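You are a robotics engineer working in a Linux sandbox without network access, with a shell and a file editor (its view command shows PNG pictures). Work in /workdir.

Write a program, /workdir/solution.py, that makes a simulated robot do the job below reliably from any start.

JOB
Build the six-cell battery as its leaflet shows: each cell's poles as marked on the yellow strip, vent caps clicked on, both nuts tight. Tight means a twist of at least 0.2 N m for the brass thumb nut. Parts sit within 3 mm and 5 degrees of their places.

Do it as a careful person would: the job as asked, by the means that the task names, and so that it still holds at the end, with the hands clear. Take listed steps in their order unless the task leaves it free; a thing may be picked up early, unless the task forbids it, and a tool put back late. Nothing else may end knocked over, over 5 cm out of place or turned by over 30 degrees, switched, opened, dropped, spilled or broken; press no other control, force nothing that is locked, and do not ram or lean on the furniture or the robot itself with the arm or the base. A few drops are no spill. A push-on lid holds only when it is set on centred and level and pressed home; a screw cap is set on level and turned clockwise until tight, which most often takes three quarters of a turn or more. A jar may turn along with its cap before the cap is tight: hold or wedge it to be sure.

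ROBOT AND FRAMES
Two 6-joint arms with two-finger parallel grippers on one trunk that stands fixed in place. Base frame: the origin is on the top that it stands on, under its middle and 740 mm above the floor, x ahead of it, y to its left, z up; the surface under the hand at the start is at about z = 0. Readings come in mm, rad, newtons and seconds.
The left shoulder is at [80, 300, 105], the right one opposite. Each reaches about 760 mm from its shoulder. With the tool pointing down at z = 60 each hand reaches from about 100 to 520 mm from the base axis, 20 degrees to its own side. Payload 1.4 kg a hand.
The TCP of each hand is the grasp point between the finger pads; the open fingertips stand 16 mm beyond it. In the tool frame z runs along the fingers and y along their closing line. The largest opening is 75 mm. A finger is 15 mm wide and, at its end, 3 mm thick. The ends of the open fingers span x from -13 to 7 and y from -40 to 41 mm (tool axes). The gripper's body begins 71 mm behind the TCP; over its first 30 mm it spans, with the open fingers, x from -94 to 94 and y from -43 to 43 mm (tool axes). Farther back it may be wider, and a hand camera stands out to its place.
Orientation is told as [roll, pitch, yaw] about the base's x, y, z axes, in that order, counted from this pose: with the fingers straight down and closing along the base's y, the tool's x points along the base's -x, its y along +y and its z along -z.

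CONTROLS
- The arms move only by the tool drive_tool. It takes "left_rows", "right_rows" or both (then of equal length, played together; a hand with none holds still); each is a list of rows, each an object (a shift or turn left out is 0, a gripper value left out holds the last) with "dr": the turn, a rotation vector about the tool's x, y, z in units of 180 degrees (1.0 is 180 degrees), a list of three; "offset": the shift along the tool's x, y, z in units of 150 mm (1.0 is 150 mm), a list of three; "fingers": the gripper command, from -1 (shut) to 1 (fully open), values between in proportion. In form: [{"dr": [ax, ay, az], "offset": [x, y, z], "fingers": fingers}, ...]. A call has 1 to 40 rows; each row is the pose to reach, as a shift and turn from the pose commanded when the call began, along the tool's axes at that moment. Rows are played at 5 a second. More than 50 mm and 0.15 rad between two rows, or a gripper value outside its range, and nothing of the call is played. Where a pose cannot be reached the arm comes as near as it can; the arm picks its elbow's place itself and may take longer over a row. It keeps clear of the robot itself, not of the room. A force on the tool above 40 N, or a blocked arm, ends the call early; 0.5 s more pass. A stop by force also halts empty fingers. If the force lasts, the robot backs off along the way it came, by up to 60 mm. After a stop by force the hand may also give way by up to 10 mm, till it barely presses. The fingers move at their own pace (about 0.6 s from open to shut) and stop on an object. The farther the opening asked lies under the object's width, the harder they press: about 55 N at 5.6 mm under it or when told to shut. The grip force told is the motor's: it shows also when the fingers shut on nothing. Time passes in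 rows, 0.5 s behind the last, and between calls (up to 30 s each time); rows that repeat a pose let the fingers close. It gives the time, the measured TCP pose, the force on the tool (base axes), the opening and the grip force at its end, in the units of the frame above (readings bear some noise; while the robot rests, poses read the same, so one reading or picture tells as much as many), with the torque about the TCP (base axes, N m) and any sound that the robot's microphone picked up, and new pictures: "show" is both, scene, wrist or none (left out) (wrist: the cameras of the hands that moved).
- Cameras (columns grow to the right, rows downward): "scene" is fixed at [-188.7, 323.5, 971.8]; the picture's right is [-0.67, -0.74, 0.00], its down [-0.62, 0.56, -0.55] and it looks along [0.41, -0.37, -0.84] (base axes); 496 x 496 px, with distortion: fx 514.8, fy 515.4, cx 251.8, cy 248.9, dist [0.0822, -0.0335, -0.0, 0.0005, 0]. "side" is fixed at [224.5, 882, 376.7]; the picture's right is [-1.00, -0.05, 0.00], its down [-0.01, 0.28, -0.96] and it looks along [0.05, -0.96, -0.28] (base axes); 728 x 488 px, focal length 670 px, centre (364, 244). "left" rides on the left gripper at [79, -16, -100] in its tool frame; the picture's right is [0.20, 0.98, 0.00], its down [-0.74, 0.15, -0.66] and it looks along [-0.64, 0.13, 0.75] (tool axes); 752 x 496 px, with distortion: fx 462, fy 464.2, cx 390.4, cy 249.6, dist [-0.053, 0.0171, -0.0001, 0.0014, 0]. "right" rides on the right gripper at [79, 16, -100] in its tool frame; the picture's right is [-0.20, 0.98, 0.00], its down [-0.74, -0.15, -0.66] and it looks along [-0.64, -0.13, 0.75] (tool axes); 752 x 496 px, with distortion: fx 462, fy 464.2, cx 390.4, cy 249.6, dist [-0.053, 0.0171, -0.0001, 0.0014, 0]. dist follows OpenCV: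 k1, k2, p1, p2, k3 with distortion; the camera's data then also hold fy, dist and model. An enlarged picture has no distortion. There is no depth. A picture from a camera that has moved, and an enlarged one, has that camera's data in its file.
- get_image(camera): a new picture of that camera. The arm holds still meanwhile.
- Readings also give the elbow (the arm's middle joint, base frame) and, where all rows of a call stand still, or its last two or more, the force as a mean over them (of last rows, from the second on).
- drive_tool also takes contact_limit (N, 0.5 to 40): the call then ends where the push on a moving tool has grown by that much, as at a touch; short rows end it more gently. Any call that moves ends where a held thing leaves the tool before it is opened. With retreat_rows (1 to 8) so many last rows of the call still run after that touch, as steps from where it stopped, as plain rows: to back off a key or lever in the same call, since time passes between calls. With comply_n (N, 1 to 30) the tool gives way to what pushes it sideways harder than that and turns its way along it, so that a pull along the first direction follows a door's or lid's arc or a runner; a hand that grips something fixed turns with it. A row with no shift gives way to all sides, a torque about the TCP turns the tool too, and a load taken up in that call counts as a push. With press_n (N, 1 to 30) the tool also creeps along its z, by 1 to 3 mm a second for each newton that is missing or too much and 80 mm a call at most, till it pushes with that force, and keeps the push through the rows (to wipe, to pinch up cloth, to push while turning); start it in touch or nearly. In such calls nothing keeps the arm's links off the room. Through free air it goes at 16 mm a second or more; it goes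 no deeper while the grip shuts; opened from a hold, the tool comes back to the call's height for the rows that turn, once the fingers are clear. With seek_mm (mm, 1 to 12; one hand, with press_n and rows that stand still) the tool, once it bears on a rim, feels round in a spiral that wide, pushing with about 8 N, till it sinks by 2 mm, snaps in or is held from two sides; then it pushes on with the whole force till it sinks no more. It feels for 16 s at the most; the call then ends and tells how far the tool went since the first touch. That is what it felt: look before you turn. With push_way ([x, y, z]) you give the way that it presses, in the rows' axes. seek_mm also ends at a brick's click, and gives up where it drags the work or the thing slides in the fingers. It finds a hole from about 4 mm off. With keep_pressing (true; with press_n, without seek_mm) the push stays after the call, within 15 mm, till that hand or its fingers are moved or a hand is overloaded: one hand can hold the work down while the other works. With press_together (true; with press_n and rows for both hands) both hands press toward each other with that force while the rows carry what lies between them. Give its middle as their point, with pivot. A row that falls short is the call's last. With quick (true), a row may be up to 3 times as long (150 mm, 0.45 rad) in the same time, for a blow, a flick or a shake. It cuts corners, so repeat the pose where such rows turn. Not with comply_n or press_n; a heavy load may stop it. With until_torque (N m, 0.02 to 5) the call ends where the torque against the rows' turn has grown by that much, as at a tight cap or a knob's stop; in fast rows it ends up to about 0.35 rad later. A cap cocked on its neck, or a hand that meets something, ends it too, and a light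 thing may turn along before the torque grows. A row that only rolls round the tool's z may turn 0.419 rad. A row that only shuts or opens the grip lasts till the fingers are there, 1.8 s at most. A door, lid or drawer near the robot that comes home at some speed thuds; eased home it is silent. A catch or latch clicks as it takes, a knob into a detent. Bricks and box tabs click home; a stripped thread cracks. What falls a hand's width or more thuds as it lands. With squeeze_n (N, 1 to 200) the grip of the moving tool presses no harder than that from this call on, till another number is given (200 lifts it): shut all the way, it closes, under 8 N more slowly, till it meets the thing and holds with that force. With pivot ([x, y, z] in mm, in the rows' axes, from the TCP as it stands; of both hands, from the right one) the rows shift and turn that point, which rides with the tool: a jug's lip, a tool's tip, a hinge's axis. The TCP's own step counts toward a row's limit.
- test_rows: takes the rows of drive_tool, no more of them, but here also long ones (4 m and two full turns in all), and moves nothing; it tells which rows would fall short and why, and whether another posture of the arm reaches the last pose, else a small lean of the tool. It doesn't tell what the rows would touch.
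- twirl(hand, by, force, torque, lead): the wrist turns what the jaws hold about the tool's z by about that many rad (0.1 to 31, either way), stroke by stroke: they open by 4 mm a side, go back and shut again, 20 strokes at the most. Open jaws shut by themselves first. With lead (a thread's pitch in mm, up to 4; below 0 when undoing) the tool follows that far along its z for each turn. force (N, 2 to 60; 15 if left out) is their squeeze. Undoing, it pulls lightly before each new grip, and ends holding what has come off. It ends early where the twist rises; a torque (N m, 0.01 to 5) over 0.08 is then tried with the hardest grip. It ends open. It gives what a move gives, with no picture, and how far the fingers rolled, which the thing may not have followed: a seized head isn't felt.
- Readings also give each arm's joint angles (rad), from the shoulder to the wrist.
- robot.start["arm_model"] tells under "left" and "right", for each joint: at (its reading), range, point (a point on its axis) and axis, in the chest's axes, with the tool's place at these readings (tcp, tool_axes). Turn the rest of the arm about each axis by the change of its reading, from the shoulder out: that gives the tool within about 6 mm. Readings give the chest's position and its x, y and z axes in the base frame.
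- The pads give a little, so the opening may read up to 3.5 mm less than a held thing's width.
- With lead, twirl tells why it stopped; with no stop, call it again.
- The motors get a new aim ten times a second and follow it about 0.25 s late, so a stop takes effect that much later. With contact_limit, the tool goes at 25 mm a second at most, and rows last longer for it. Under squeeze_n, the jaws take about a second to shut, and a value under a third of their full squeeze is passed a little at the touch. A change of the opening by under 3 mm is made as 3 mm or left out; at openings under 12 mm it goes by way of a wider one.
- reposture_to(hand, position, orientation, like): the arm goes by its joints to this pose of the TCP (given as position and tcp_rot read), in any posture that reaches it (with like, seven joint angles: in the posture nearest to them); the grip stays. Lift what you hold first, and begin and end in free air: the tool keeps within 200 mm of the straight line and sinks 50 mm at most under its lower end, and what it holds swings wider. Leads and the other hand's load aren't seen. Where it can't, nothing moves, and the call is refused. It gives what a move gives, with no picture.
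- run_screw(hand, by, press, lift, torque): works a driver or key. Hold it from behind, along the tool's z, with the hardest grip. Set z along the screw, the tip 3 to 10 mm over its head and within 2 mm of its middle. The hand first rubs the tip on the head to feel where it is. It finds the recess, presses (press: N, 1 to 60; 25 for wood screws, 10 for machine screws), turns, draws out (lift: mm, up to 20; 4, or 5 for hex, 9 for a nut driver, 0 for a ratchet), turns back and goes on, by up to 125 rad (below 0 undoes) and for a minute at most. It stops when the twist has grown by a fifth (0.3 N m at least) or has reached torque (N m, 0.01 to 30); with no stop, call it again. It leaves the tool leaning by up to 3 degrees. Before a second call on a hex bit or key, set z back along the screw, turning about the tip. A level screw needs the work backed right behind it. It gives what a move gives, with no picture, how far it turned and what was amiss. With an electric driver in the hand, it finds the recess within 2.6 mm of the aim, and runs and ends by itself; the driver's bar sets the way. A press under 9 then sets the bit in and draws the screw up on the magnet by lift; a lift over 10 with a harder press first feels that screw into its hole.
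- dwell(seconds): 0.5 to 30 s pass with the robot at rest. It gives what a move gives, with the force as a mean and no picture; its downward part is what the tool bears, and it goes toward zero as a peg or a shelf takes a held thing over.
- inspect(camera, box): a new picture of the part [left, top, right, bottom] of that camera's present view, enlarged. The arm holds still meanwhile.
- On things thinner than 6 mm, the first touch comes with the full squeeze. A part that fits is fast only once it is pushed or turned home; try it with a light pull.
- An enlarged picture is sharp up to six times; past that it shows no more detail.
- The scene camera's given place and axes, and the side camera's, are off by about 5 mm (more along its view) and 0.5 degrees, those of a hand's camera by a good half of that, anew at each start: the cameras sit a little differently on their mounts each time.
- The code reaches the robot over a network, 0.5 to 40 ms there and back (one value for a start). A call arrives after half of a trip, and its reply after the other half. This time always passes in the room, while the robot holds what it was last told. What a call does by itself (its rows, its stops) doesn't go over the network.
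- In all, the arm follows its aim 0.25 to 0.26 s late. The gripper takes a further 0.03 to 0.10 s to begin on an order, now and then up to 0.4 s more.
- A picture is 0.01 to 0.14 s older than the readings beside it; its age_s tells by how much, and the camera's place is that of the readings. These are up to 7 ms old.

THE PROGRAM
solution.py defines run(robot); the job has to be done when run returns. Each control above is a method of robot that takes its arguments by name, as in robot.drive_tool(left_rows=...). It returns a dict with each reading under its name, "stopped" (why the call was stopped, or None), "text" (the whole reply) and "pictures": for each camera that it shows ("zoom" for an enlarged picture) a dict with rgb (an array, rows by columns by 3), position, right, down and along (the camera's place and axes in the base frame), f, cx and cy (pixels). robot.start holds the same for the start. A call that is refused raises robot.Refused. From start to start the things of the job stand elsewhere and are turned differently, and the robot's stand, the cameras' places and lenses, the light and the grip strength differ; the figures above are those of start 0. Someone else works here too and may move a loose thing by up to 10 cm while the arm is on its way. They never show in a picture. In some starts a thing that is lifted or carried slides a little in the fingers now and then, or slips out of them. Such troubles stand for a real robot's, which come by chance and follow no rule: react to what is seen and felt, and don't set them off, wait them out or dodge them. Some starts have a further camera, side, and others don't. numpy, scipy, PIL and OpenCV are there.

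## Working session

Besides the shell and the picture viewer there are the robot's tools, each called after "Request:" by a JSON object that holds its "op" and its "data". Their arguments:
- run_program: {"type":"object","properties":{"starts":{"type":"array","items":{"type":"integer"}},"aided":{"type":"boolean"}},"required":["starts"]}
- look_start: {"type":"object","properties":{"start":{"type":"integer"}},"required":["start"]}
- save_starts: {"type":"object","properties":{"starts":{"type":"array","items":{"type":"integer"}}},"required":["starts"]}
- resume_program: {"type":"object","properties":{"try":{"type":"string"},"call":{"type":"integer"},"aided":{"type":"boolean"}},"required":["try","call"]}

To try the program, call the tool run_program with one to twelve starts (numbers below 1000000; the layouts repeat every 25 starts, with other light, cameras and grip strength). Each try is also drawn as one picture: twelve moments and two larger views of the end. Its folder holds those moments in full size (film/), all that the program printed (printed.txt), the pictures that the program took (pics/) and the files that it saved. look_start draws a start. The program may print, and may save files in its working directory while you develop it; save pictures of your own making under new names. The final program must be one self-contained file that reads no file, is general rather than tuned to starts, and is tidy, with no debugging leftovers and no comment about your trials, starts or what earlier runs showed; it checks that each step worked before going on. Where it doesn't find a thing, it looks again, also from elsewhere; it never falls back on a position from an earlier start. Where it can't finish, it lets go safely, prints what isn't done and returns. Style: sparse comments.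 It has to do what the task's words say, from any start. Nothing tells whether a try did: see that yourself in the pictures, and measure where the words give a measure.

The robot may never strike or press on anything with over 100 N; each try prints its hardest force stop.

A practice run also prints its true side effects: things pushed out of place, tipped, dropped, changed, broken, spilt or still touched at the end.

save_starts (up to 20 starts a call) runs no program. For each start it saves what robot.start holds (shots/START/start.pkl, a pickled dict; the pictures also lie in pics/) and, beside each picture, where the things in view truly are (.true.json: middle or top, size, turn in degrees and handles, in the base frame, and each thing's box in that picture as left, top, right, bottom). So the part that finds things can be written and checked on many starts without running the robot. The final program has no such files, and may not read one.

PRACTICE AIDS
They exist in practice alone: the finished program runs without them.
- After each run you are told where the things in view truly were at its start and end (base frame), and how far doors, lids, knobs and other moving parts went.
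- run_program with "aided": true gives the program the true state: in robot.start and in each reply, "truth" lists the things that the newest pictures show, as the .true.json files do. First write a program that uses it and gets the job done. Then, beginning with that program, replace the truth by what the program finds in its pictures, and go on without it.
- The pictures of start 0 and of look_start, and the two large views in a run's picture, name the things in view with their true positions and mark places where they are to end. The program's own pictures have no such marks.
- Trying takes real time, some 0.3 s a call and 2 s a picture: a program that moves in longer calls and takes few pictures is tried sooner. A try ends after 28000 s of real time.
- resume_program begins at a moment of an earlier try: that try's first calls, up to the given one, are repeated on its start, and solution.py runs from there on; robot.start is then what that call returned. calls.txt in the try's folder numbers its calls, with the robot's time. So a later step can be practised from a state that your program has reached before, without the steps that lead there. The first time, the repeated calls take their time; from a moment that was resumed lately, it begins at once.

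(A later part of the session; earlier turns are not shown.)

```bash
cd /workdir && wc -l src/*.py && cat src/10_geometry.py src/20_shapes.py
```

```text
   175 src/10_geometry.py
   270 src/20_shapes.py
   242 src/30_view.py
    91 src/40_belief.py
   170 src/50_arm.py
   349 src/60_world.py
   122 src/70_space.py
   252 src/80_rig.py
   245 src/85_plan.py
   499 src/90_job.py
  2415 total
"""Builds the six-cell battery: cells, vent caps, links, cover and thumb nuts, in the leaflet's order."""
import itertools

import cv2
import numpy as np

cv2.setNumThreads(1)
X, Y, Z = np.eye(3)
DEG = np.pi / 180


# ---------------------------------------------------------------- geometry

def turn(v):
    return cv2.Rodrigues(np.asarray(v, float))[0]


def turn_of(R):
    return cv2.Rodrigues(np.ascontiguousarray(R[:3, :3]))[0].ravel()


def pose(p=(0, 0, 0), R=None):
    T = np.eye(4)
    T[:3, 3] = p
    if R is not None:
        T[:3, :3] = R
    return T


def flat(x, y, yaw=0.0, z=0.0):
    return pose((x, y, z), turn(Z * yaw))


def yaw_of(T):
    return np.arctan2(T[1, 0] - T[0, 1], T[0, 0] + T[1, 1])


def inv(T):
    return pose(-T[:3, :3].T @ T[:3, 3], T[:3, :3].T)


def move(T, P):
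    return np.asarray(P) @ T[:3, :3].T + T[:3, 3]


def carry(T, P):
    """The same points under many poses."""
    return P @ T[..., :3, :3].swapaxes(-1, -2) + T[..., None, :3, 3]


def nudge(v):
    return pose(v[:3], turn(v[3:]))


def nudge_of(T):
    return np.r_[T[:3, 3], turn_of(T)]


def skew(v):
    return np.array([[0, -v[2], v[1]], [v[2], 0, -v[0]], [-v[1], v[0], 0]])


def adjoint(T):
    """Carries a small nudge in frame T over to the frame that T is given in."""
    A = np.zeros((6, 6))
    A[:3, :3] = A[3:, 3:] = T[:3, :3]
    A[:3, 3:] = skew(T[:3, 3]) @ T[:3, :3]
    return A


def spread(mm, deg):
    return np.diag(np.r_[np.broadcast_to(mm, 3), np.broadcast_to(deg, 3) * DEG] ** 2)


def norm(v):
    return np.linalg.norm(v, axis=-1)


def unit(v):
    return v / (norm(v)[..., None] + 1e-12)


def wrap(a):
    return (a + np.pi) % (2 * np.pi) - np.pi


def lean(T):
    return np.arccos(np.clip(T[2, 2], -1, 1))


def between(at, s, rows):
    return np.array([np.interp(at, s, column) for column in np.transpose(rows)]).T


def square(R):
    u, _, v = np.linalg.svd(R)
    return u @ v


def spin(axis, a):
    """Rotations about one base axis, for an array of angles."""
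    R = np.zeros(np.shape(a) + (3, 3))
    i, j = (axis + 1) % 3, (axis + 2) % 3
    R[..., axis, axis] = 1
    R[..., i, i] = R[..., j, j] = np.cos(a)
    R[..., j, i] = np.sin(a)
    R[..., i, j] = -R[..., j, i]
    return R


DOWN = np.diag([-1.0, 1, -1])


class Chain:
    """An arm's kinematics. Joints: slew, shoulder, elbow, wrist pitch, wrist lean, roll."""
    UPPER, FORE, CRANK, WRIST, OUT = 264.0, 245.0, 60.0, 74.0, 20.0
    TIP = np.array([44.0, 0, 166.25])
    USED = [0, 1, 3, 4, 5, 6]

    def __init__(self, model, chest):
        axis = np.array(model['axis'])[self.USED]
        self.base = np.r_[model['point'][0][:2], round(chest[2])]
        s = np.sign(axis[0, 2])
        self.sign = np.array([s, 1, 1, 1, -s, -s])
        self.zero = np.array([0, 0, 0, 0, np.pi / 2, 0])
        ends = (np.array(model['range'])[self.USED].T - self.zero) * self.sign
        self.low, self.high = ends.min(0), ends.max(0)

    def joints(self, reading):
        return (np.array(reading)[self.USED] - self.zero) * self.sign

    def links(self, q):
        """Shoulder, elbow, wrist pitch and wrist points, and the tool pose."""
        a, b, c, d, e, g = np.moveaxis(q, -1, 0)
        r = np.cumsum([self.OUT + 0 * a, self.UPPER * np.sin(b),
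                       self.FORE * np.sin(b + c) - self.CRANK * np.cos(b + c), self.WRIST * np.sin(b + c + d)], 0)
        z = np.cumsum([0 * a, self.UPPER * np.cos(b),
                       self.FORE * np.cos(b + c) + self.CRANK * np.sin(b + c), self.WRIST * np.cos(b + c + d)], 0)
        points = np.stack([r * np.cos(a), r * np.sin(a), z], -1) + self.base
        T = np.zeros(np.shape(a) + (4, 4))
        T[..., :3, :3] = spin(2, a) @ spin(1, b + c + d - np.pi) @ spin(0, e) @ spin(2, g) @ DOWN
        T[..., :3, 3] = points[3] + T[..., :3, :3] @ self.TIP
        T[..., 3, 3] = 1
        return points, T

    def tool(self, q):
        return self.links(q)[1]

    def jacobian(self, q):
        """The tool's nudge, in its own axes, per joint turn."""
        points, T = self.links(q)
        side = spin(2, q[0])[:, 1]
        axes = np.array([Z, side, side, side, spin(2, q[0]) @ spin(1, q[1:4].sum() - np.pi)[:, 0], -T[:3, 2]])
        arms = T[:3, 3] - np.vstack([self.base, points, points[3]])
        return np.vstack([T[:3, :3].T @ np.cross(axes, arms).T, T[:3, :3].T @ axes.T])

    def solve(self, T):
        """Joint angles for tool poses, and how far (rad) they stay within the joints' ranges."""
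        w = T[..., :3, 3] - T[..., :3, :3] @ self.TIP - self.base
        a = np.arctan2(w[..., 1], w[..., 0])
        M = spin(2, -a) @ T[..., :3, :3] @ DOWN
        pitch = np.arctan2(M[..., 0, 2], M[..., 2, 2])
        r = norm(w[..., :2]) - self.OUT + self.WRIST * np.sin(pitch)
        z = w[..., 2] + self.WRIST * np.cos(pitch)
        fore = np.hypot(self.FORE, self.CRANK)
        cos = (r * r + z * z - self.UPPER ** 2 - fore ** 2) / (2 * self.UPPER * fore)
        bend = np.arccos(np.clip(cos, -1, 1))
        b = np.arctan2(r, z) - np.arctan2(fore * np.sin(bend), self.UPPER + fore * np.cos(bend))
        c = bend + np.arctan2(self.CRANK, self.FORE)
        q = np.stack([a, b, c, pitch + np.pi - b - c, np.arcsin(np.clip(-M[..., 1, 2], -1, 1)),
                      np.arctan2(M[..., 1, 0], M[..., 1, 1])], -1)
        return q, np.minimum(self.room(q), 2 * (1.005 - cos))

    def room(self, q):
        return np.minimum(q - self.low, self.high - q).min(-1)


# ---------------------------------------------------------------- the parts' shapes (mm)

WOOD, BLUE, THREAD, RED, BLACK, CREAM, STEEL, ORANGE, COPPER, YELLOW, BRASS, CLEAR, DARK, PAPER, FINGER = range(15)

PITCH, FLOOR, RIM, STUD, STUD_TOP = 42.0, 7.6, 45.5, 143.0, 143.0
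LID, COLLAR, NOZZLE, POST_TOP, POST = 90.0, 93.0, 96.3, 105.0, 17.5
LINK_TOP, PLATE = 23.0, 5.0


class Shape:
    """A part's solids, and sample points on the edges that show in a picture."""

    def __init__(self, step):
        self.step, self.boxes, self.rods, self.edges = step, [], [], []

    def _add(self, P, along, n1, n2, radius, inner, outer, hint):
        rows = [np.broadcast_to(np.asarray(v, float), P.shape) for v in (along, n1, n2, hint)]
        self.edges.append(np.c_[P, *rows, np.tile([radius, inner, outer], (len(P), 1))])

    def _dots(self, a, b):
        a, b = np.asarray(a, float), np.asarray(b, float)
        n = max(1, round(norm(b - a) / self.step))
        return a + ((np.arange(n) + 0.5) / n)[:, None] * (b - a), unit(b - a)

    def corner(self, a, b, n1, n2, stuff, radius=0.0):
        self._add(*self._dots(a, b), n1, n2, radius, stuff, -1, np.add(n1, n2))

    def border(self, a, b, face, inner, outer, outward):
        self._add(*self._dots(a, b), face, face, 0, inner, outer, outward)

    def solid(self, lo, hi, stuff):
        self.boxes.append(np.r_[np.minimum(lo, hi), np.maximum(lo, hi), stuff])

    def box(self, lo, hi, stuff, radius=0.0, without=(), solid=True):
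        """without: outward normals of the faces that lie against something and have no edges."""
        ends = np.array([np.minimum(lo, hi) + radius, np.maximum(lo, hi) - radius])
        if solid:
            self.solid(ends[0] - 0.5 * radius, ends[1] + 0.5 * radius, stuff)
        for k in range(3):
            i, j = (k + 1) % 3, (k + 2) % 3
            for si, sj in ((0, 0), (0, 1), (1, 0), (1, 1)):
                n1, n2 = np.eye(3)[i] * (2 * si - 1), np.eye(3)[j] * (2 * sj - 1)
                if not any(n1 @ w > 0.5 or n2 @ w > 0.5 for w in without):
                    e = ends.copy()
                    e[:, i], e[:, j] = ends[si, i], ends[sj, j]
                    self.corner(e[0], e[1], n1, n2, stuff, radius)

    def _round(self, r, face):
        n = int(np.clip(2 * np.pi * r / self.step * 1.5, 8, 36))
        u = np.roll(np.abs(face), 1)
        t = np.arange(n)[:, None] * 2 * np.pi / n
        out = np.cos(t) * u + np.sin(t) * np.cross(face, u)
        return out, np.cross(face, out)

    def disc(self, centre, r, face, inner, outer, hole=False):
        out, along = self._round(r, face)
        self._add(centre + r * out, along, face, face, 0, inner, outer, -out if hole else out)

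    def rim(self, centre, r, face, stuff, radius=0.0):
        out, along = self._round(r, face)
        self._add(centre + (r - radius) * out - radius * face, along, face, out, radius, stuff, -1, face + out)

    def rod(self, x, y, z0, z1, r, stuff, sides=True):
        self.rods.append([x, y, z0, z1, r, stuff])
        for s in (-1, 1) if sides else ():
            self._add(*self._dots((x, y, z0), (x, y, z1)), 0, 0, s * r, stuff, -1, 0)

    def done(self, key):
        self.key = np.array(key, float)
        self.boxes = np.array(self.boxes, np.float32).reshape(-1, 7)
        self.rods = np.array(self.rods, np.float32).reshape(-1, 6)
        self.edges = np.vstack(self.edges)
        r = self.rods
        self.hull = np.vstack([self.boxes[:, :6], np.c_[r[:, :2] - r[:, 4:5], r[:, 2], r[:, :2] + r[:, 4:5], r[:, 3]]])
        self.lo, self.hi = self.hull[:, :3].min(0), self.hull[:, 3:].max(0)
        self.middle, self.size = (self.lo + self.hi) / 2, norm(self.hi - self.lo) / 2
        self.bulk, fine = self.lattice(27), self.lattice(max(13.5, self.size / 8))
        self.skin = fine[(np.minimum(fine - self.lo, self.hi - fine) < 0.1).any(1)]
        return self

    def lattice(self, step):
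        return np.stack(np.meshgrid(*(np.linspace(a, b, 2 + int((b - a) / step)) for a, b in zip(self.lo, self.hi))), -1).reshape(-1, 3)

    def laid(self, axis, deg):
        """The pose of the part when tipped about a level axis, over the origin and touching the table."""
        R, rims = turn(axis * deg * DEG), self.edges[self.edges[:, 12:15].any(1)]
        return pose(np.r_[-R[:2] @ self.middle, (rims[:, 15] - rims[:, :3] @ R[2]).max()], R) if deg else np.eye(4)

    def cast(self, eye, rays, shrink=0.25):
        """How far along each ray the part is first hit, and the stuff there."""
        eye, d = eye.astype(np.float32), rays.astype(np.float32) + np.float32(1e-9)
        b, r = self.boxes, self.rods
        near, far = np.float32(0), np.float32(np.inf)
        for k in range(3):
            t0, t1 = (b[:, k] + shrink - eye[k]) / d[:, k, None], (b[:, k + 3] - shrink - eye[k]) / d[:, k, None]
            near, far = np.maximum(near, np.minimum(t0, t1)), np.minimum(far, np.maximum(t0, t1))
        hits = np.where(near < far, near, np.inf)
        e = eye[:2] - r[:, :2]
        a = (d[:, :2] ** 2).sum(1)[:, None]
        mid = -(d[:, :2] @ e.T) / a
        off = d[:, :1] * e[:, 1] - d[:, 1:2] * e[:, 0]
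        half = np.sqrt(np.maximum(a * (r[:, 4] - shrink) ** 2 - off ** 2, 0)) / a
        t0, t1 = (r[:, 2] + shrink - eye[2]) / d[:, 2:], (r[:, 3] - shrink - eye[2]) / d[:, 2:]
        near, far = np.maximum(mid - half, np.minimum(t0, t1)), np.minimum(mid + half, np.maximum(t0, t1))
        hits = np.c_[hits, np.where((near < far) & (near > 0), near, np.inf)]
        return hits.min(1), np.r_[b[:, 6], r[:, 5]].astype(int)[hits.argmin(1)]

    def outline(self, eye):
        """Edge points that face the eye: place, direction, way out, stuff inside and outside (-1: behind)."""
        E = self.edges
        P, along, n1, n2, hint, radius = E[:, :3], E[:, 3:6], E[:, 6:9], E[:, 9:12], E[:, 12:15], E[:, 15]
        view = unit(P - eye)
        out = unit(np.cross(along, view))
        side = ~hint.any(1)
        out *= np.where(side, np.sign(radius), np.where((out * hint).sum(1) < 0, -1, 1))[:, None]
        f1, f2 = (n1 * view).sum(1) < 0, (n2 * view).sum(1) < 0
        inner, outer = E[:, 16].astype(int), E[:, 17].astype(int)
        crease = f1 & f2 & (outer < 0)
        keep = (f1 | f2 | side) & ~(crease & (radius > 0.6)) & (norm(np.cross(along, view)) > 0.15)
        keep &= (outer < 0) | ((n1 * view).sum(1) < -0.2)
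        P = P + np.abs(radius)[:, None] * np.where(crease[:, None], unit(hint), out)
        return P[keep], along[keep], out[keep], inner[keep], np.where(crease, inner, outer)[keep]


def cell_shape():
    s = Shape(3.0)
    s.box((-16, -26, 0), (16, 26, 78), CREAM, 1.5, [Z])
    s.box((-16, -10, 78), (16, 10, LID), CREAM, 0.5, [Y, -Y, -Z])
    s.rod(0, 0, LID, NOZZLE - 2, 4.5, CREAM, False)
    s.rod(0, 0, LID, NOZZLE, 3.0, CREAM, False)
    s.disc((0, 0, NOZZLE), 2.5, Z, DARK, CREAM)
    for k, stuff in ((-1, RED), (1, BLACK)):
        s.box((-16, 10 * k, 78), (16, 26 * k, LID), stuff, 0.5, [-k * Y, -Z])
        s.border((-16, 10 * k, LID), (16, 10 * k, LID), Z, stuff, CREAM, -k * Y)
        s.border((-16, 26 * k, 78.2), (16, 26 * k, 78.2), k * Y, stuff, CREAM, -Z)
        for j in (-1, 1):
            s.border((16 * j, 10 * k, 78), (16 * j, 10 * k, LID), j * X, stuff, CREAM, -k * Y)
            s.border((16 * j, 10 * k, 78.2), (16 * j, 26 * k, 78.2), j * X, stuff, CREAM, -Z)
        s.rod(0, POST * k, LID, COLLAR, 6, stuff, False)
        s.rod(0, POST * k, COLLAR, 100.5, 3.5, STEEL)
        s.rod(0, POST * k, 100.5, POST_TOP, 2.2, STEEL, False)
        s.rim((0, POST * k, POST_TOP), 2, Z, STEEL)
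    return s.done((0, -18, 88))


def carrier_shape():
    s = Shape(5.0)
    half, wide = 126.4, 31.4
    s.box((-156, -40, 1.5), (156, 40, FLOOR), BLUE, 0.5, [-Z])
    s.box((-half, -wide, FLOOR), (half, wide, RIM), BLUE, 0, [-Z], False)
    for k in (-1, 1):
        s.solid((-half, wide * k, FLOOR), (half, 26.6 * k, 42.5), BLUE)
        s.solid((-half, wide * k, FLOOR), (half, 30 * k, RIM - 0.5), BLUE)
        s.rod(STUD * k, 0, 12, STUD_TOP - 15, 2.9, STEEL)
    for i in range(7):
        x = (i - 3) * PITCH
        s.solid((max(x - 4.4, -half), -27, FLOOR), (min(x + 4.4, half), 27, 42.5), BLUE)
    for i in range(6):
        x = (i - 2.5) * PITCH
        for k in (-1, 1):
            s.corner((x + 16.6 * k, -23, 41.5), (x + 16.6 * k, 23, 41.5), -k * X, Z, BLUE)
            s.corner((x - 13, 26.6 * k, 41.5), (x + 13, 26.6 * k, 41.5), -k * Y, Z, BLUE)
    s.step = 1.1
    for k in (-1, 1):
        s.rod(STUD * k, 0, STUD_TOP - 15, STUD_TOP - 2, 2.9, THREAD)
        s.rim((STUD * k, 0, STUD_TOP), 1.8, Z, THREAD)
    return s.done((0, 0, 25))


def link_shape():
    s = Shape(1.5)
    s.box((-29, -7, 0), (29, 7, 3.7), COPPER)
    s.box((-11.9, -6.9, 2.5), (11.9, 6.9, LINK_TOP), ORANGE, 1.5, [-Z])
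    for k in (-1, 1):
        s.disc((PITCH / 2 * k, 0, 3.7), 4.3, Z, COPPER, -2, hole=True)
        s.disc((PITCH / 2 * k, 0, 0), 4.3, -Z, COPPER, -2, hole=True)
    return s.done((0, 0, 12))


def cap_shape():
    s = Shape(1.2)
    s.rod(0, 0, 5, 14.5, 7.9, YELLOW)
    s.rod(0, 0, 0, 15.7, 7.5, YELLOW, False)
    s.rim((0, 0, 16.1), 7.9, Z, YELLOW, 1.6)
    s.rim((0, 0, 0), 7.5, -Z, YELLOW)
    s.disc((0, 0, 16.1), 0.9, Z, DARK, YELLOW)
    s.disc((0, 0, 0), 4.7, -Z, YELLOW, YELLOW, hole=True)
    return s.done((0, 0, 9))


def nut_shape():
    s = Shape(1.5)
    s.rod(0, 0, 6.6, 15.4, 12.7, BRASS)
    s.rod(0, 0, 0, 7, 6.75, BRASS, False)
    s.rim((0, 0, 16), 12.45, Z, BRASS)
    s.rim((0, 0, 6.3), 12.7, -Z, BRASS)
    s.rim((0, 0, 0.7), 6.75, -Z, BRASS)
    s.step = 3.0
    s.disc((0, 0, 16), 3.3, Z, DARK, BRASS)
    s.disc((0, 0, 0), 3.1, -Z, DARK, BRASS)
    return s.done((0, 0, 11))


def cover_shape():
    s = Shape(3.0)
    s.box((-49.8, -7.5, 24), (49.8, 7.5, 40), BLACK, 2.0)
    for k in (-1, 1):
        s.box((36.2 * k, -7.4, PLATE - 1), (49.8 * k, 7.4, 25), BLACK, 1.0, [Z, -Z])
        s.disc((STUD * k, 0, PLATE), 4.2, Z, CLEAR, -2, hole=True)
    s.step = 7.0
    s.box((-156, -28, 0), (156, 28, PLATE), CLEAR)
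    return s.done((0, 0, 27))


def leaflet_shape():
    s = Shape(10.0)
    s.box((0, -215.5, 0), (2, 215.5, 305), PAPER)
    s.done((0, 0, 152))
    s.hull[0, 3] = s.hi[0] = 90  # its prop
    return s


SHAPES = dict(carrier=carrier_shape(), cell=cell_shape(), cap=cap_shape(), link=link_shape(),
              cover=cover_shape(), nut=nut_shape(), leaflet=leaflet_shape())

# One finger, y counted from its inner face: the outline that its camera sees, and two convex pieces that hold it.
FINGER_LINE = np.array([(6.2, 22.5, -47.6), (6.1, 7.7, -11.5), (5.9, 2.6, 16), (5.9, 0.1, 16), (-4.9, 0.1, 16),
                        (-17.3, 0.15, 2.5), (-51.9, 2.4, -36.1)])
FINGER_PIECES = [np.array([(6, 0, 16), (6, 2.7, 16), (-5, 0, 16), (-5, 2.7, 16), (6, 0, -12), (6, 7.8, -12), (-30, 0, -12),
                           (-30, 3, -12)]),
                 np.array([(6, 0, -11), (6, 7.7, -11), (-30, 0, -11), (6, 23, -48), (6, 0, -48), (-62, 1, -48), (6, 25, -80),
                           (6, 0, -80), (-80, 1, -70), (-60, 20, -70)])]


def finger_shape(opening):
    s = Shape(1.5)
    s.solid((0, 0, -200), (1, 1, -199), BLACK)
    for side in (-1, 1):
        line = (FINGER_LINE + (0, opening / 2, 0)) * (1, side, 1)
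        for a, b, out in zip(line, line[1:], (Y * side, Y * side, Z, -X, -X, -X)):
            s.border(a, b, unit(X - Z), FINGER, WOOD, out)
    return s.done((0, 0, 0))


def camera_mount(side):
    R = np.array([[0.2029, -0.7386, -0.6429], [0.9792, 0.153, 0.1332], [0, -0.6565, 0.7543]])
    return pose((78.65, -16.35 * side, -99.7), square(np.diag([1, side, 1]) @ R @ np.diag([side, 1, 1])))


def beads(*stops):
    """Balls (x, y, z, radius) strung closely along a line of such balls."""
    stops = np.array(stops, float)
    counts = [int(norm(b[:3] - a[:3]) / (a[3] + b[3] + 3) * 1.4) + 1 for a, b in zip(stops, stops[1:])]
    return np.vstack([np.linspace(a, b, n, endpoint=False) for a, b, n in zip(stops, stops[1:], counts)] + [stops[-1]])


FINGER_BALLS = np.vstack([beads((4.5, 1.4, 14.6, 1.5), (2.5, 4, -11, 4), (-3, 13, -52, 12)),
                          beads((-3.5, 1.4, 14.6, 1.5), (-15, 2.3, 1.5, 2.5), (-46, 5, -35, 5), (-76, 11, -60, 11)),
                          beads((-6, 3, -2, 3), (-28, 12, -50, 12)), [(-50, 12, -56, 11)]])


def hand_balls(side):
    rails = [beads((x, -34, -74, 15), (x, 34, -74, 15)) for x in (-76, -44, -12)]
    return np.vstack(rails + [beads((-44, 0, -105, 34), (-44, 0, -190, 34)), [(-78, 0, -98, 20)],
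                              beads((-5, -4 * side, -120, 11), (62, -14 * side, -110, 10)), [(85, -17 * side, -107, 21)]])


POLE_BALLS = beads((-2, 0, 15, 60), (-5, 0, 85, 44), (-150, 0, 620, 32))
```

```bash
cd /workdir && cat src/30_view.py src/40_belief.py
```

```text
# ---------------------------------------------------------------- pictures

TABLE_RGB = np.array([200.0, 160, 100])
# Colours of each stuff once the table reads TABLE_RGB: log red/green, log green/blue, log brightness, and their spreads.
COLOURS = {
    WOOD: [(.215, .45, 0, .03, .06, .3)],
    BLUE: [(-.27, -.19, -.8, .09, .08, .45)],
    THREAD: [(.18, .26, -.8, .07, .08, .3), (.08, .13, -.3, .08, .09, .45)],
    RED: [(1.17, .22, -.45, .2, .13, .3), (.7, .12, -.25, .15, .08, .25), (.98, .38, -1.05, .13, .09, .2)],
    BLACK: [(.05, .08, -1.1, .05, .06, .33), (.17, .28, -1.3, .06, .1, .27)],
    CREAM: [(.07, .23, .2, .035, .05, .25), (.17, .39, -.1, .04, .06, .3), (.21, .46, -.8, .04, .06, .2)],
    STEEL: [(.08, .13, -.3, .08, .09, .45), (.2, .33, -.45, .06, .06, .25)],
    ORANGE: [(.76, 1.0, -.35, .07, .22, .3), (.58, .52, -.2, .07, .1, .25), (.87, .92, -1.1, .09, .14, .2)],
    COPPER: [(.6, .62, -.6, .1, .16, .3), (.37, .42, -.3, .06, .07, .35), (.75, .78, -1.2, .07, .1, .2)],
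    YELLOW: [(.25, 1.6, -.2, .055, .3, .32), (.12, .9, .15, .035, .1, .15), (.35, 1.6, -.7, .05, .28, .25)],
    BRASS: [(.35, 1.1, -.8, .08, .22, .4), (.24, .95, .1, .06, .13, .25), (.48, 1.45, -.65, .05, .18, .28)],
    CLEAR: [(.1, .22, 0, .04, .06, .3)],
    DARK: [(.15, .3, -1.4, .2, .4, .45)],
    PAPER: [(.03, .06, .2, .035, .05, .25)],
    FINGER: [(.13, .25, -1.15, .07, .12, .25)],
}


def tint(rgb):
    v = np.log(rgb + 10.0)
    return np.stack([v[..., 0] - v[..., 1], v[..., 1] - v[..., 2], np.log((rgb.mean(-1) + 10) / 163)], -1)


def colour_table():
    shades = tint(np.indices((64, 64, 80)).reshape(3, -1).T[:, ::-1] * 4 + 2.0).astype(np.float32)
    table = np.zeros((len(COLOURS), len(shades)), np.float32)
    for stuff, blobs in COLOURS.items():
        for blob in np.array(blobs, np.float32):
            far = (((shades - blob[:3]) / blob[3:]) ** 2).sum(1)
            table[stuff] = np.maximum(table[stuff], 1 / (1 + (far / 7) ** 3))
    return table, shades[:, 2].copy()


LIKENESS, BRIGHTNESS = colour_table()
SHADE = np.array([blobs[0][2] for blobs in COLOURS.values()], np.float32)


def table_colour(px, before):
    """The table's colour among these pixels; the earlier value where too little of it shows."""
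    if len(px) < 300:
        return TABLE_RGB if before is None else before
    t = tint(px * (1 if before is None else TABLE_RGB / before))
    if before is None:
        near = (abs(t[:, 0] - 0.25) < 0.17) & (abs(t[:, 1] - 0.6) < 0.27)
        near &= t[:, 2] > np.percentile(t[near, 2] if near.any() else t[:, 2], 30)
    else:
        near = (abs(t[:, 0] - 0.22) < 0.06) & (abs(t[:, 1] - 0.47) < 0.12) & (t[:, 2] > -0.8)
    return np.median(px[near], 0) if near.sum() >= 300 else table_colour([], before)


class View:
    """A picture without distortion, its colours levelled by the table's."""

    def __init__(self, shot, fixed=False):
        rgb, self.fixed = np.ascontiguousarray(shot['rgb']), fixed
        self.given = pose(shot['position'], square(np.c_[shot['right'], shot['down'], shot['along']]))
        self.focal = np.array([shot['f'], shot.get('fy', shot['f'])])
        self.centre = np.array([shot['cx'], shot['cy']]) - 0.5
        self.size = np.array(rgb.shape[1::-1])
        self.clear = np.ones(rgb.shape[:2], np.uint8)
        if shot.get('dist') is not None:
            K = np.c_[np.r_[np.diag(self.focal), [[0, 0]]], np.r_[self.centre, 1]]
            grid = cv2.initUndistortRectifyMap(K, np.array(shot['dist'], float), None, K, rgb.shape[1::-1], cv2.CV_32F)
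            rgb = cv2.remap(rgb, *grid, cv2.INTER_CUBIC, borderMode=cv2.BORDER_REPLICATE)
            self.clear = cv2.remap(self.clear, *grid, cv2.INTER_NEAREST)
        self.clear[[0, 1, -2, -1]] = self.clear[:, [0, 1, -2, -1]] = 0
        self.rgb = cv2.GaussianBlur(rgb.astype(np.float32), (0, 0), 0.7)

    def level(self, before, unhidden):
        uv = np.mgrid[:self.size[0]:6, :self.size[1]:6].T
        bare = (self.rays(uv) @ self.given[2, :3] < -0.15) & (self.at(unhidden, uv) > 0)
        self.wood = table_colour(self.at(self.rgb, uv[bare]), before)
        self.rgb *= np.float32(TABLE_RGB / self.wood)
        c = np.minimum(self.rgb * 0.25, [79, 63, 63]).astype(np.int32)
        self.code = (c[..., 2] * 64 + c[..., 1]) * 80 + c[..., 0]

    def pixels(self, P):
        return P[..., :2] / np.maximum(P[..., 2:], 1) * self.focal + self.centre

    def rays(self, uv):
        x = (uv - self.centre) / self.focal
        return unit(np.concatenate([x, np.ones_like(x[..., :1])], -1))

    def at(self, layer, uv):
        u = np.clip(uv[..., 0] + 0.5, 0, self.size[0] - 1).astype(np.int32)
        v = np.clip(uv[..., 1] + 0.5, 0, self.size[1] - 1).astype(np.int32)
        return layer[v, u]

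    def like(self, stuff):
        return LIKENESS[stuff][self.code]

    def hide(self, P, margin=0, layer=None):
        """Takes the outline of these points (camera frame) out of the picture."""
        P = P[P[:, 2] > 8]
        if len(P) > 2:
            hull = cv2.convexHull(np.clip(self.pixels(P), -5000, 5000).astype(np.int32))
            layer = self.clear if layer is None else layer
            cv2.fillConvexPoly(layer, hull, 0)
            if margin:
                cv2.polylines(layer, [hull], True, 0, 2 * margin)

    def hide_balls(self, P, radii):
        for (u, v), z, r in zip(self.pixels(P), P[:, 2], radii):
            if z > 60 and abs(u) + abs(v) < 9000:
                cv2.circle(self.clear, (int(u), int(v)), int(r * self.focal[0] / z), 0, -1)

    def spots(self, weight, least):
        """Middles and areas of the patches where the weight is high."""
        _, _, stats, middles = cv2.connectedComponentsWithStats(np.uint8(weight > 0.5) & self.clear)
        big = np.nonzero(stats[1:, 4] >= least)[0] + 1
        return middles[big], stats[big, 4]


# ---------------------------------------------------------------- fitting a shape to a picture

RANDOM = np.random.default_rng(0).standard_normal((1500, 6))


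class Outline:
    """The edge points of a part that a camera can see. T and the others' poses are in the camera's frame."""

    def __init__(self, view, shape, T, others, most=260, cut=True):
        eye = inv(T)[:3, 3]
        P, along, out, inner, outer = shape.outline(eye)
        self.whole = len(P)
        Pc = move(T, P)
        keep = np.nonzero((Pc[:, 2] > 25) & (view.at(view.clear, view.pixels(Pc)) >= cut))[0]
        if len(keep) > 2 * most:
            keep = keep[np.argsort(RANDOM[keep % 1500, 0])[:2 * most]]
        P, along, out, inner, outer, Pc = (a[keep] for a in (P, along, out, inner, outer, Pc))
        far = norm(Pc)
        gap = np.maximum(2 * far / view.focal[0], 0.5)[:, None] * (out @ T[:3, :3].T)
        rays = unit(np.r_[Pc, Pc + gap])
        depth, stuff = shape.cast(eye, rays @ T[:3, :3])
        hidden = depth[:len(P)] < far - 1.5
        for other, To in others:
            middle = move(To, other.middle)
            if (norm(np.cross(rays, middle)) < other.size).any():
                d, s = other.cast(inv(To)[:3, 3], rays @ To[:3, :3], 0)
                hidden |= np.minimum(d[:len(P)], d[len(P):]) < far - 1.5
                depth, stuff = np.minimum(d, depth), np.where(d < depth, s, stuff)
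        behind = np.where(np.isfinite(depth), stuff, WOOD)[len(P):]
        seen = np.nonzero(~hidden)[0]
        self.share = len(seen) / max(len(P), 1) * min(1, len(P) / min(self.whole, 2 * most))
        seen = seen[np.argsort(RANDOM[seen, 1])[:most]]
        self.P, self.along, self.out, self.inner = P[seen], along[seen], out[seen], inner[seen]
        self.outer = np.where(outer < 0, behind, outer)[seen]

    def project(self, view, T):
        """Pixels, outward normals in the picture, and the pixels' change per nudge of the part."""
        Pc, R = move(T, self.P), T[:3, :3]
        z = np.maximum(Pc[:, 2], 10)[:, None, None]
        D = (R[:2] - Pc[:, :2, None] / z * R[2]) * view.focal[:, None] / z
        t = (D @ self.along[:, :, None])[..., 0]
        n = unit(t[:, ::-1] * [1, -1])
        n *= np.sign((n * (D @ self.out[:, :, None])[..., 0]).sum(1))[:, None]
        return view.pixels(Pc), n, np.concatenate([D, np.cross(self.P[:, None], D)], 2)

    def match(self, view, uv, n, width):
        """How well the colours on both sides of the edges agree with the part's, for many placings at once."""
        inside, outside = view.at(view.code, uv - min(width, 3) * n), view.at(view.code, uv + width * n)
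        a = LIKENESS[self.inner, inside]
        step = a - LIKENESS[self.inner, outside]
        step += 0.5 * (LIKENESS[self.outer, outside] - LIKENESS[self.outer, inside])
        drop = np.clip(SHADE[self.inner] - SHADE[self.outer], -1, 1)
        step += drop * np.clip(1.5 * (BRIGHTNESS[inside] - BRIGHTNESS[outside]), -0.7, 0.7)
        weight = np.where(np.isin(self.inner, (CREAM, STEEL, CLEAR)), 0.5, 1)
        return (np.where(view.at(view.clear, uv), 0.6 * a + step, 0.6) * weight).mean(-1)

    def edges(self, view, uv, n, reach):
        """Where along each normal the picture has a fitting edge, and how sure that is."""
        s = np.arange(-reach - 2, reach + 2.01, 0.5)
        grid = (uv[:, None] + s[:, None] * n[:, None]).astype(np.float32)
        rgb = cv2.remap(view.rgb, grid, None, cv2.INTER_LINEAR, borderMode=cv2.BORDER_REPLICATE)
        d = rgb[:, 3:] - rgb[:, :-3]
        slope = norm(d + 1.2 * (d - d.mean(-1, keepdims=True)))
        slope = (slope[:, 1:] + slope[:, :-1]) / 2
        left, mid, right = slope[:, 1:-3], slope[:, 2:-2], slope[:, 3:-1]
        strength = (mid / (rgb[:, 4:-4].mean(-1) + 25)) ** 2
        like = LIKENESS[self.inner[:, None], view.at(view.code, grid)]
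        differs = (self.inner != self.outer)[:, None]
        sure = strength / (strength + 0.012) * (0.2 + 0.8 * like[:, :-8]) * (1 - 0.5 * differs * like[:, 8:])
        sure *= (mid >= left) & (mid > right) & (view.at(view.clear, grid[:, 4:-4]) > 0)
        k = np.arange(len(uv)), np.argmax(sure * np.exp(-(s[4:-4] / reach) ** 2), 1)
        bend = np.maximum(2 * mid[k] - left[k] - right[k], 1e-6)
        return s[4:-4][k[1]] + np.clip(0.25 * (right[k] - left[k]) / bend, -0.3, 0.3), sure[k], like[k]


def search(view, line, T, cov):
    """The likeliest nudge by the colours alone, from draws that close in on it."""
    uv, n, J = line.project(view, T)
    info, mean, size = np.linalg.inv(cov), np.zeros(6), np.ptp(uv, axis=0).min()
    for count in (1500, 600, 400, 400, 400, 400):
        blur = np.sqrt(np.einsum('nij,jk,nik->n', J, cov, J).mean() / 2)
        if blur < 1.3:
            break
        draws = mean + 1.3 * np.r_[[[0] * 6], RANDOM[:count]] @ np.linalg.cholesky(cov).T
        spots = np.float32(uv) + (np.float32(draws) @ np.float32(J.reshape(-1, 6).T)).reshape(len(draws), -1, 2)
        score = line.match(view, spots, np.float32(n), np.clip(0.4 * blur, 1.5, max(size / 5, 1.5)))
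        best = draws[np.argsort(((draws @ info) * draws).sum(1) * 0.006 - score)[:25]]
        share = unit(np.arange(25.0, 0, -1)) ** 2
        mean = share @ best
        cov = 0.8 * (best - mean).T * share @ (best - mean) + 0.06 * cov
    return mean


class Fit:
    """A part's pose in a picture, from a guess T and its covariance. shift is the nudge from the guess."""

    def __init__(self, view, shape, T, cov, others=()):
        self.T, self.shift, self.info, self.score, self.count, self.share = T, np.zeros(6), np.zeros((6, 6)), 0, 0, 0
        self.surprise = 0
        line = Outline(view, shape, T, others, 150)
        if len(line.P) < 12:
            return
        prior, self.shift = np.linalg.inv(cov), search(view, line, T, cov)
        for reach in (6, 4, 3, 2, 2):
            self.T = T @ nudge(self.shift)
            if reach > 2:
                line = Outline(view, shape, self.T, others)
            self.count, self.share = len(line.P), line.share
            if self.count < 12:
                return
            uv, n, J = line.project(view, self.T)
            off, sure, like = line.edges(view, uv, n, reach)
            J, step = (n[:, None] @ J)[:, 0], np.zeros(6)
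            for _ in range(4):
                miss = off - J @ step
                w = sure / (1 + (miss / (0.3 * reach)) ** 2) * min(1, 60 / self.count) / 0.4
                self.info = J.T * w @ J
                step = np.linalg.solve(self.info + prior, J.T @ (w * off) - prior @ self.shift)
            self.shift = self.shift + step
        self.T, self.line, self.hit = T @ nudge(self.shift), line, np.minimum(2 * sure, 1) * (abs(miss) < 1.2)
        self.score = (self.hit * (0.3 + 0.7 * like)).mean()
        self.surprise = self.shift @ prior @ self.shift


# ---------------------------------------------------------------- what is believed, and how firmly

class Guess:
    """A pose, and how a nudge of it follows from the belief's unknowns."""

    def __init__(self, T, A):
        self.T, self.A = T, A

    def __matmul__(self, other):
        if isinstance(other, Guess):
            return Guess(self.T @ other.T, adjoint(inv(other.T)) @ self.A + other.A)
        return Guess(self.T @ other, adjoint(inv(other)) @ self.A)

    def inv(self):
        return Guess(inv(self.T), -adjoint(self.T) @ self.A)


class Belief:
    """A Kalman filter over the cameras' places, the arms' errors and the parts' poses."""
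    SIZE = 300

    def __init__(self):
        self.P, self.unknowns, self.free = np.zeros((self.SIZE, self.SIZE)), [], list(range(self.SIZE))

    def cov(self, guess):
        return guess.A @ self.P @ guess.A.T

    def learn(self, guess, shift, info, blur):
        """Takes in a fit that was made under the guess's covariance plus blur."""
        gain = self.P @ guess.A.T
        S = guess.A @ gain + blur
        step = gain @ np.linalg.solve(S, shift)
        self.P -= gain @ np.linalg.solve(np.eye(len(S)) + info @ S, info) @ gain.T
        self.P = (self.P + self.P.T) / 2
        for unknown in self.unknowns:
            unknown.shift(step[unknown.at])

    def measure(self, guess, miss, noise):
        """Takes in a direct reading of what the guess's rows stand for."""
        S, info = self.cov(guess) + 1e-6 * np.eye(len(miss)), np.diag(np.asarray(noise, float) ** -2)
        self.learn(guess, S @ np.linalg.solve(S + np.linalg.inv(info), miss), info, 1e-6 * np.eye(len(miss)))


class Numbers:
    def __init__(self, belief, cov):
        self.belief, self.value = belief, np.zeros(len(cov))
        self.at, belief.free = belief.free[:len(cov)], belief.free[len(cov):]
        self.A = np.eye(belief.SIZE)[self.at]
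        belief.unknowns.append(self)
        self.loosen(cov)

    def shift(self, step):
        self.value = self.value + step

    def loosen(self, cov):
        self.belief.P[np.ix_(self.at, self.at)] += cov

    def fade(self, keep):
        self.belief.P[self.at] *= keep
        self.belief.P[:, self.at] *= keep
        self.value = self.value * keep

    def drop(self):
        self.fade(0)
        self.belief.unknowns.remove(self)
        self.belief.free = self.belief.free + self.at


class Frame(Numbers):
    def __init__(self, belief, T, cov):
        super().__init__(belief, cov)
        self.T = T

    def shift(self, step):
        self.T = self.T @ nudge(step)

    def guess(self):
        return Guess(self.T, self.A)

    def become(self, guess):
        P = self.belief.P
        P[self.at] = guess.A @ P
        P[:, self.at] = P @ guess.A.T
        self.T = pose(guess.T[:3, 3], square(guess.T[:3, :3]))

    def restart(self, T, cov):
        self.fade(0)
        self.loosen(cov)
        self.T = T
```

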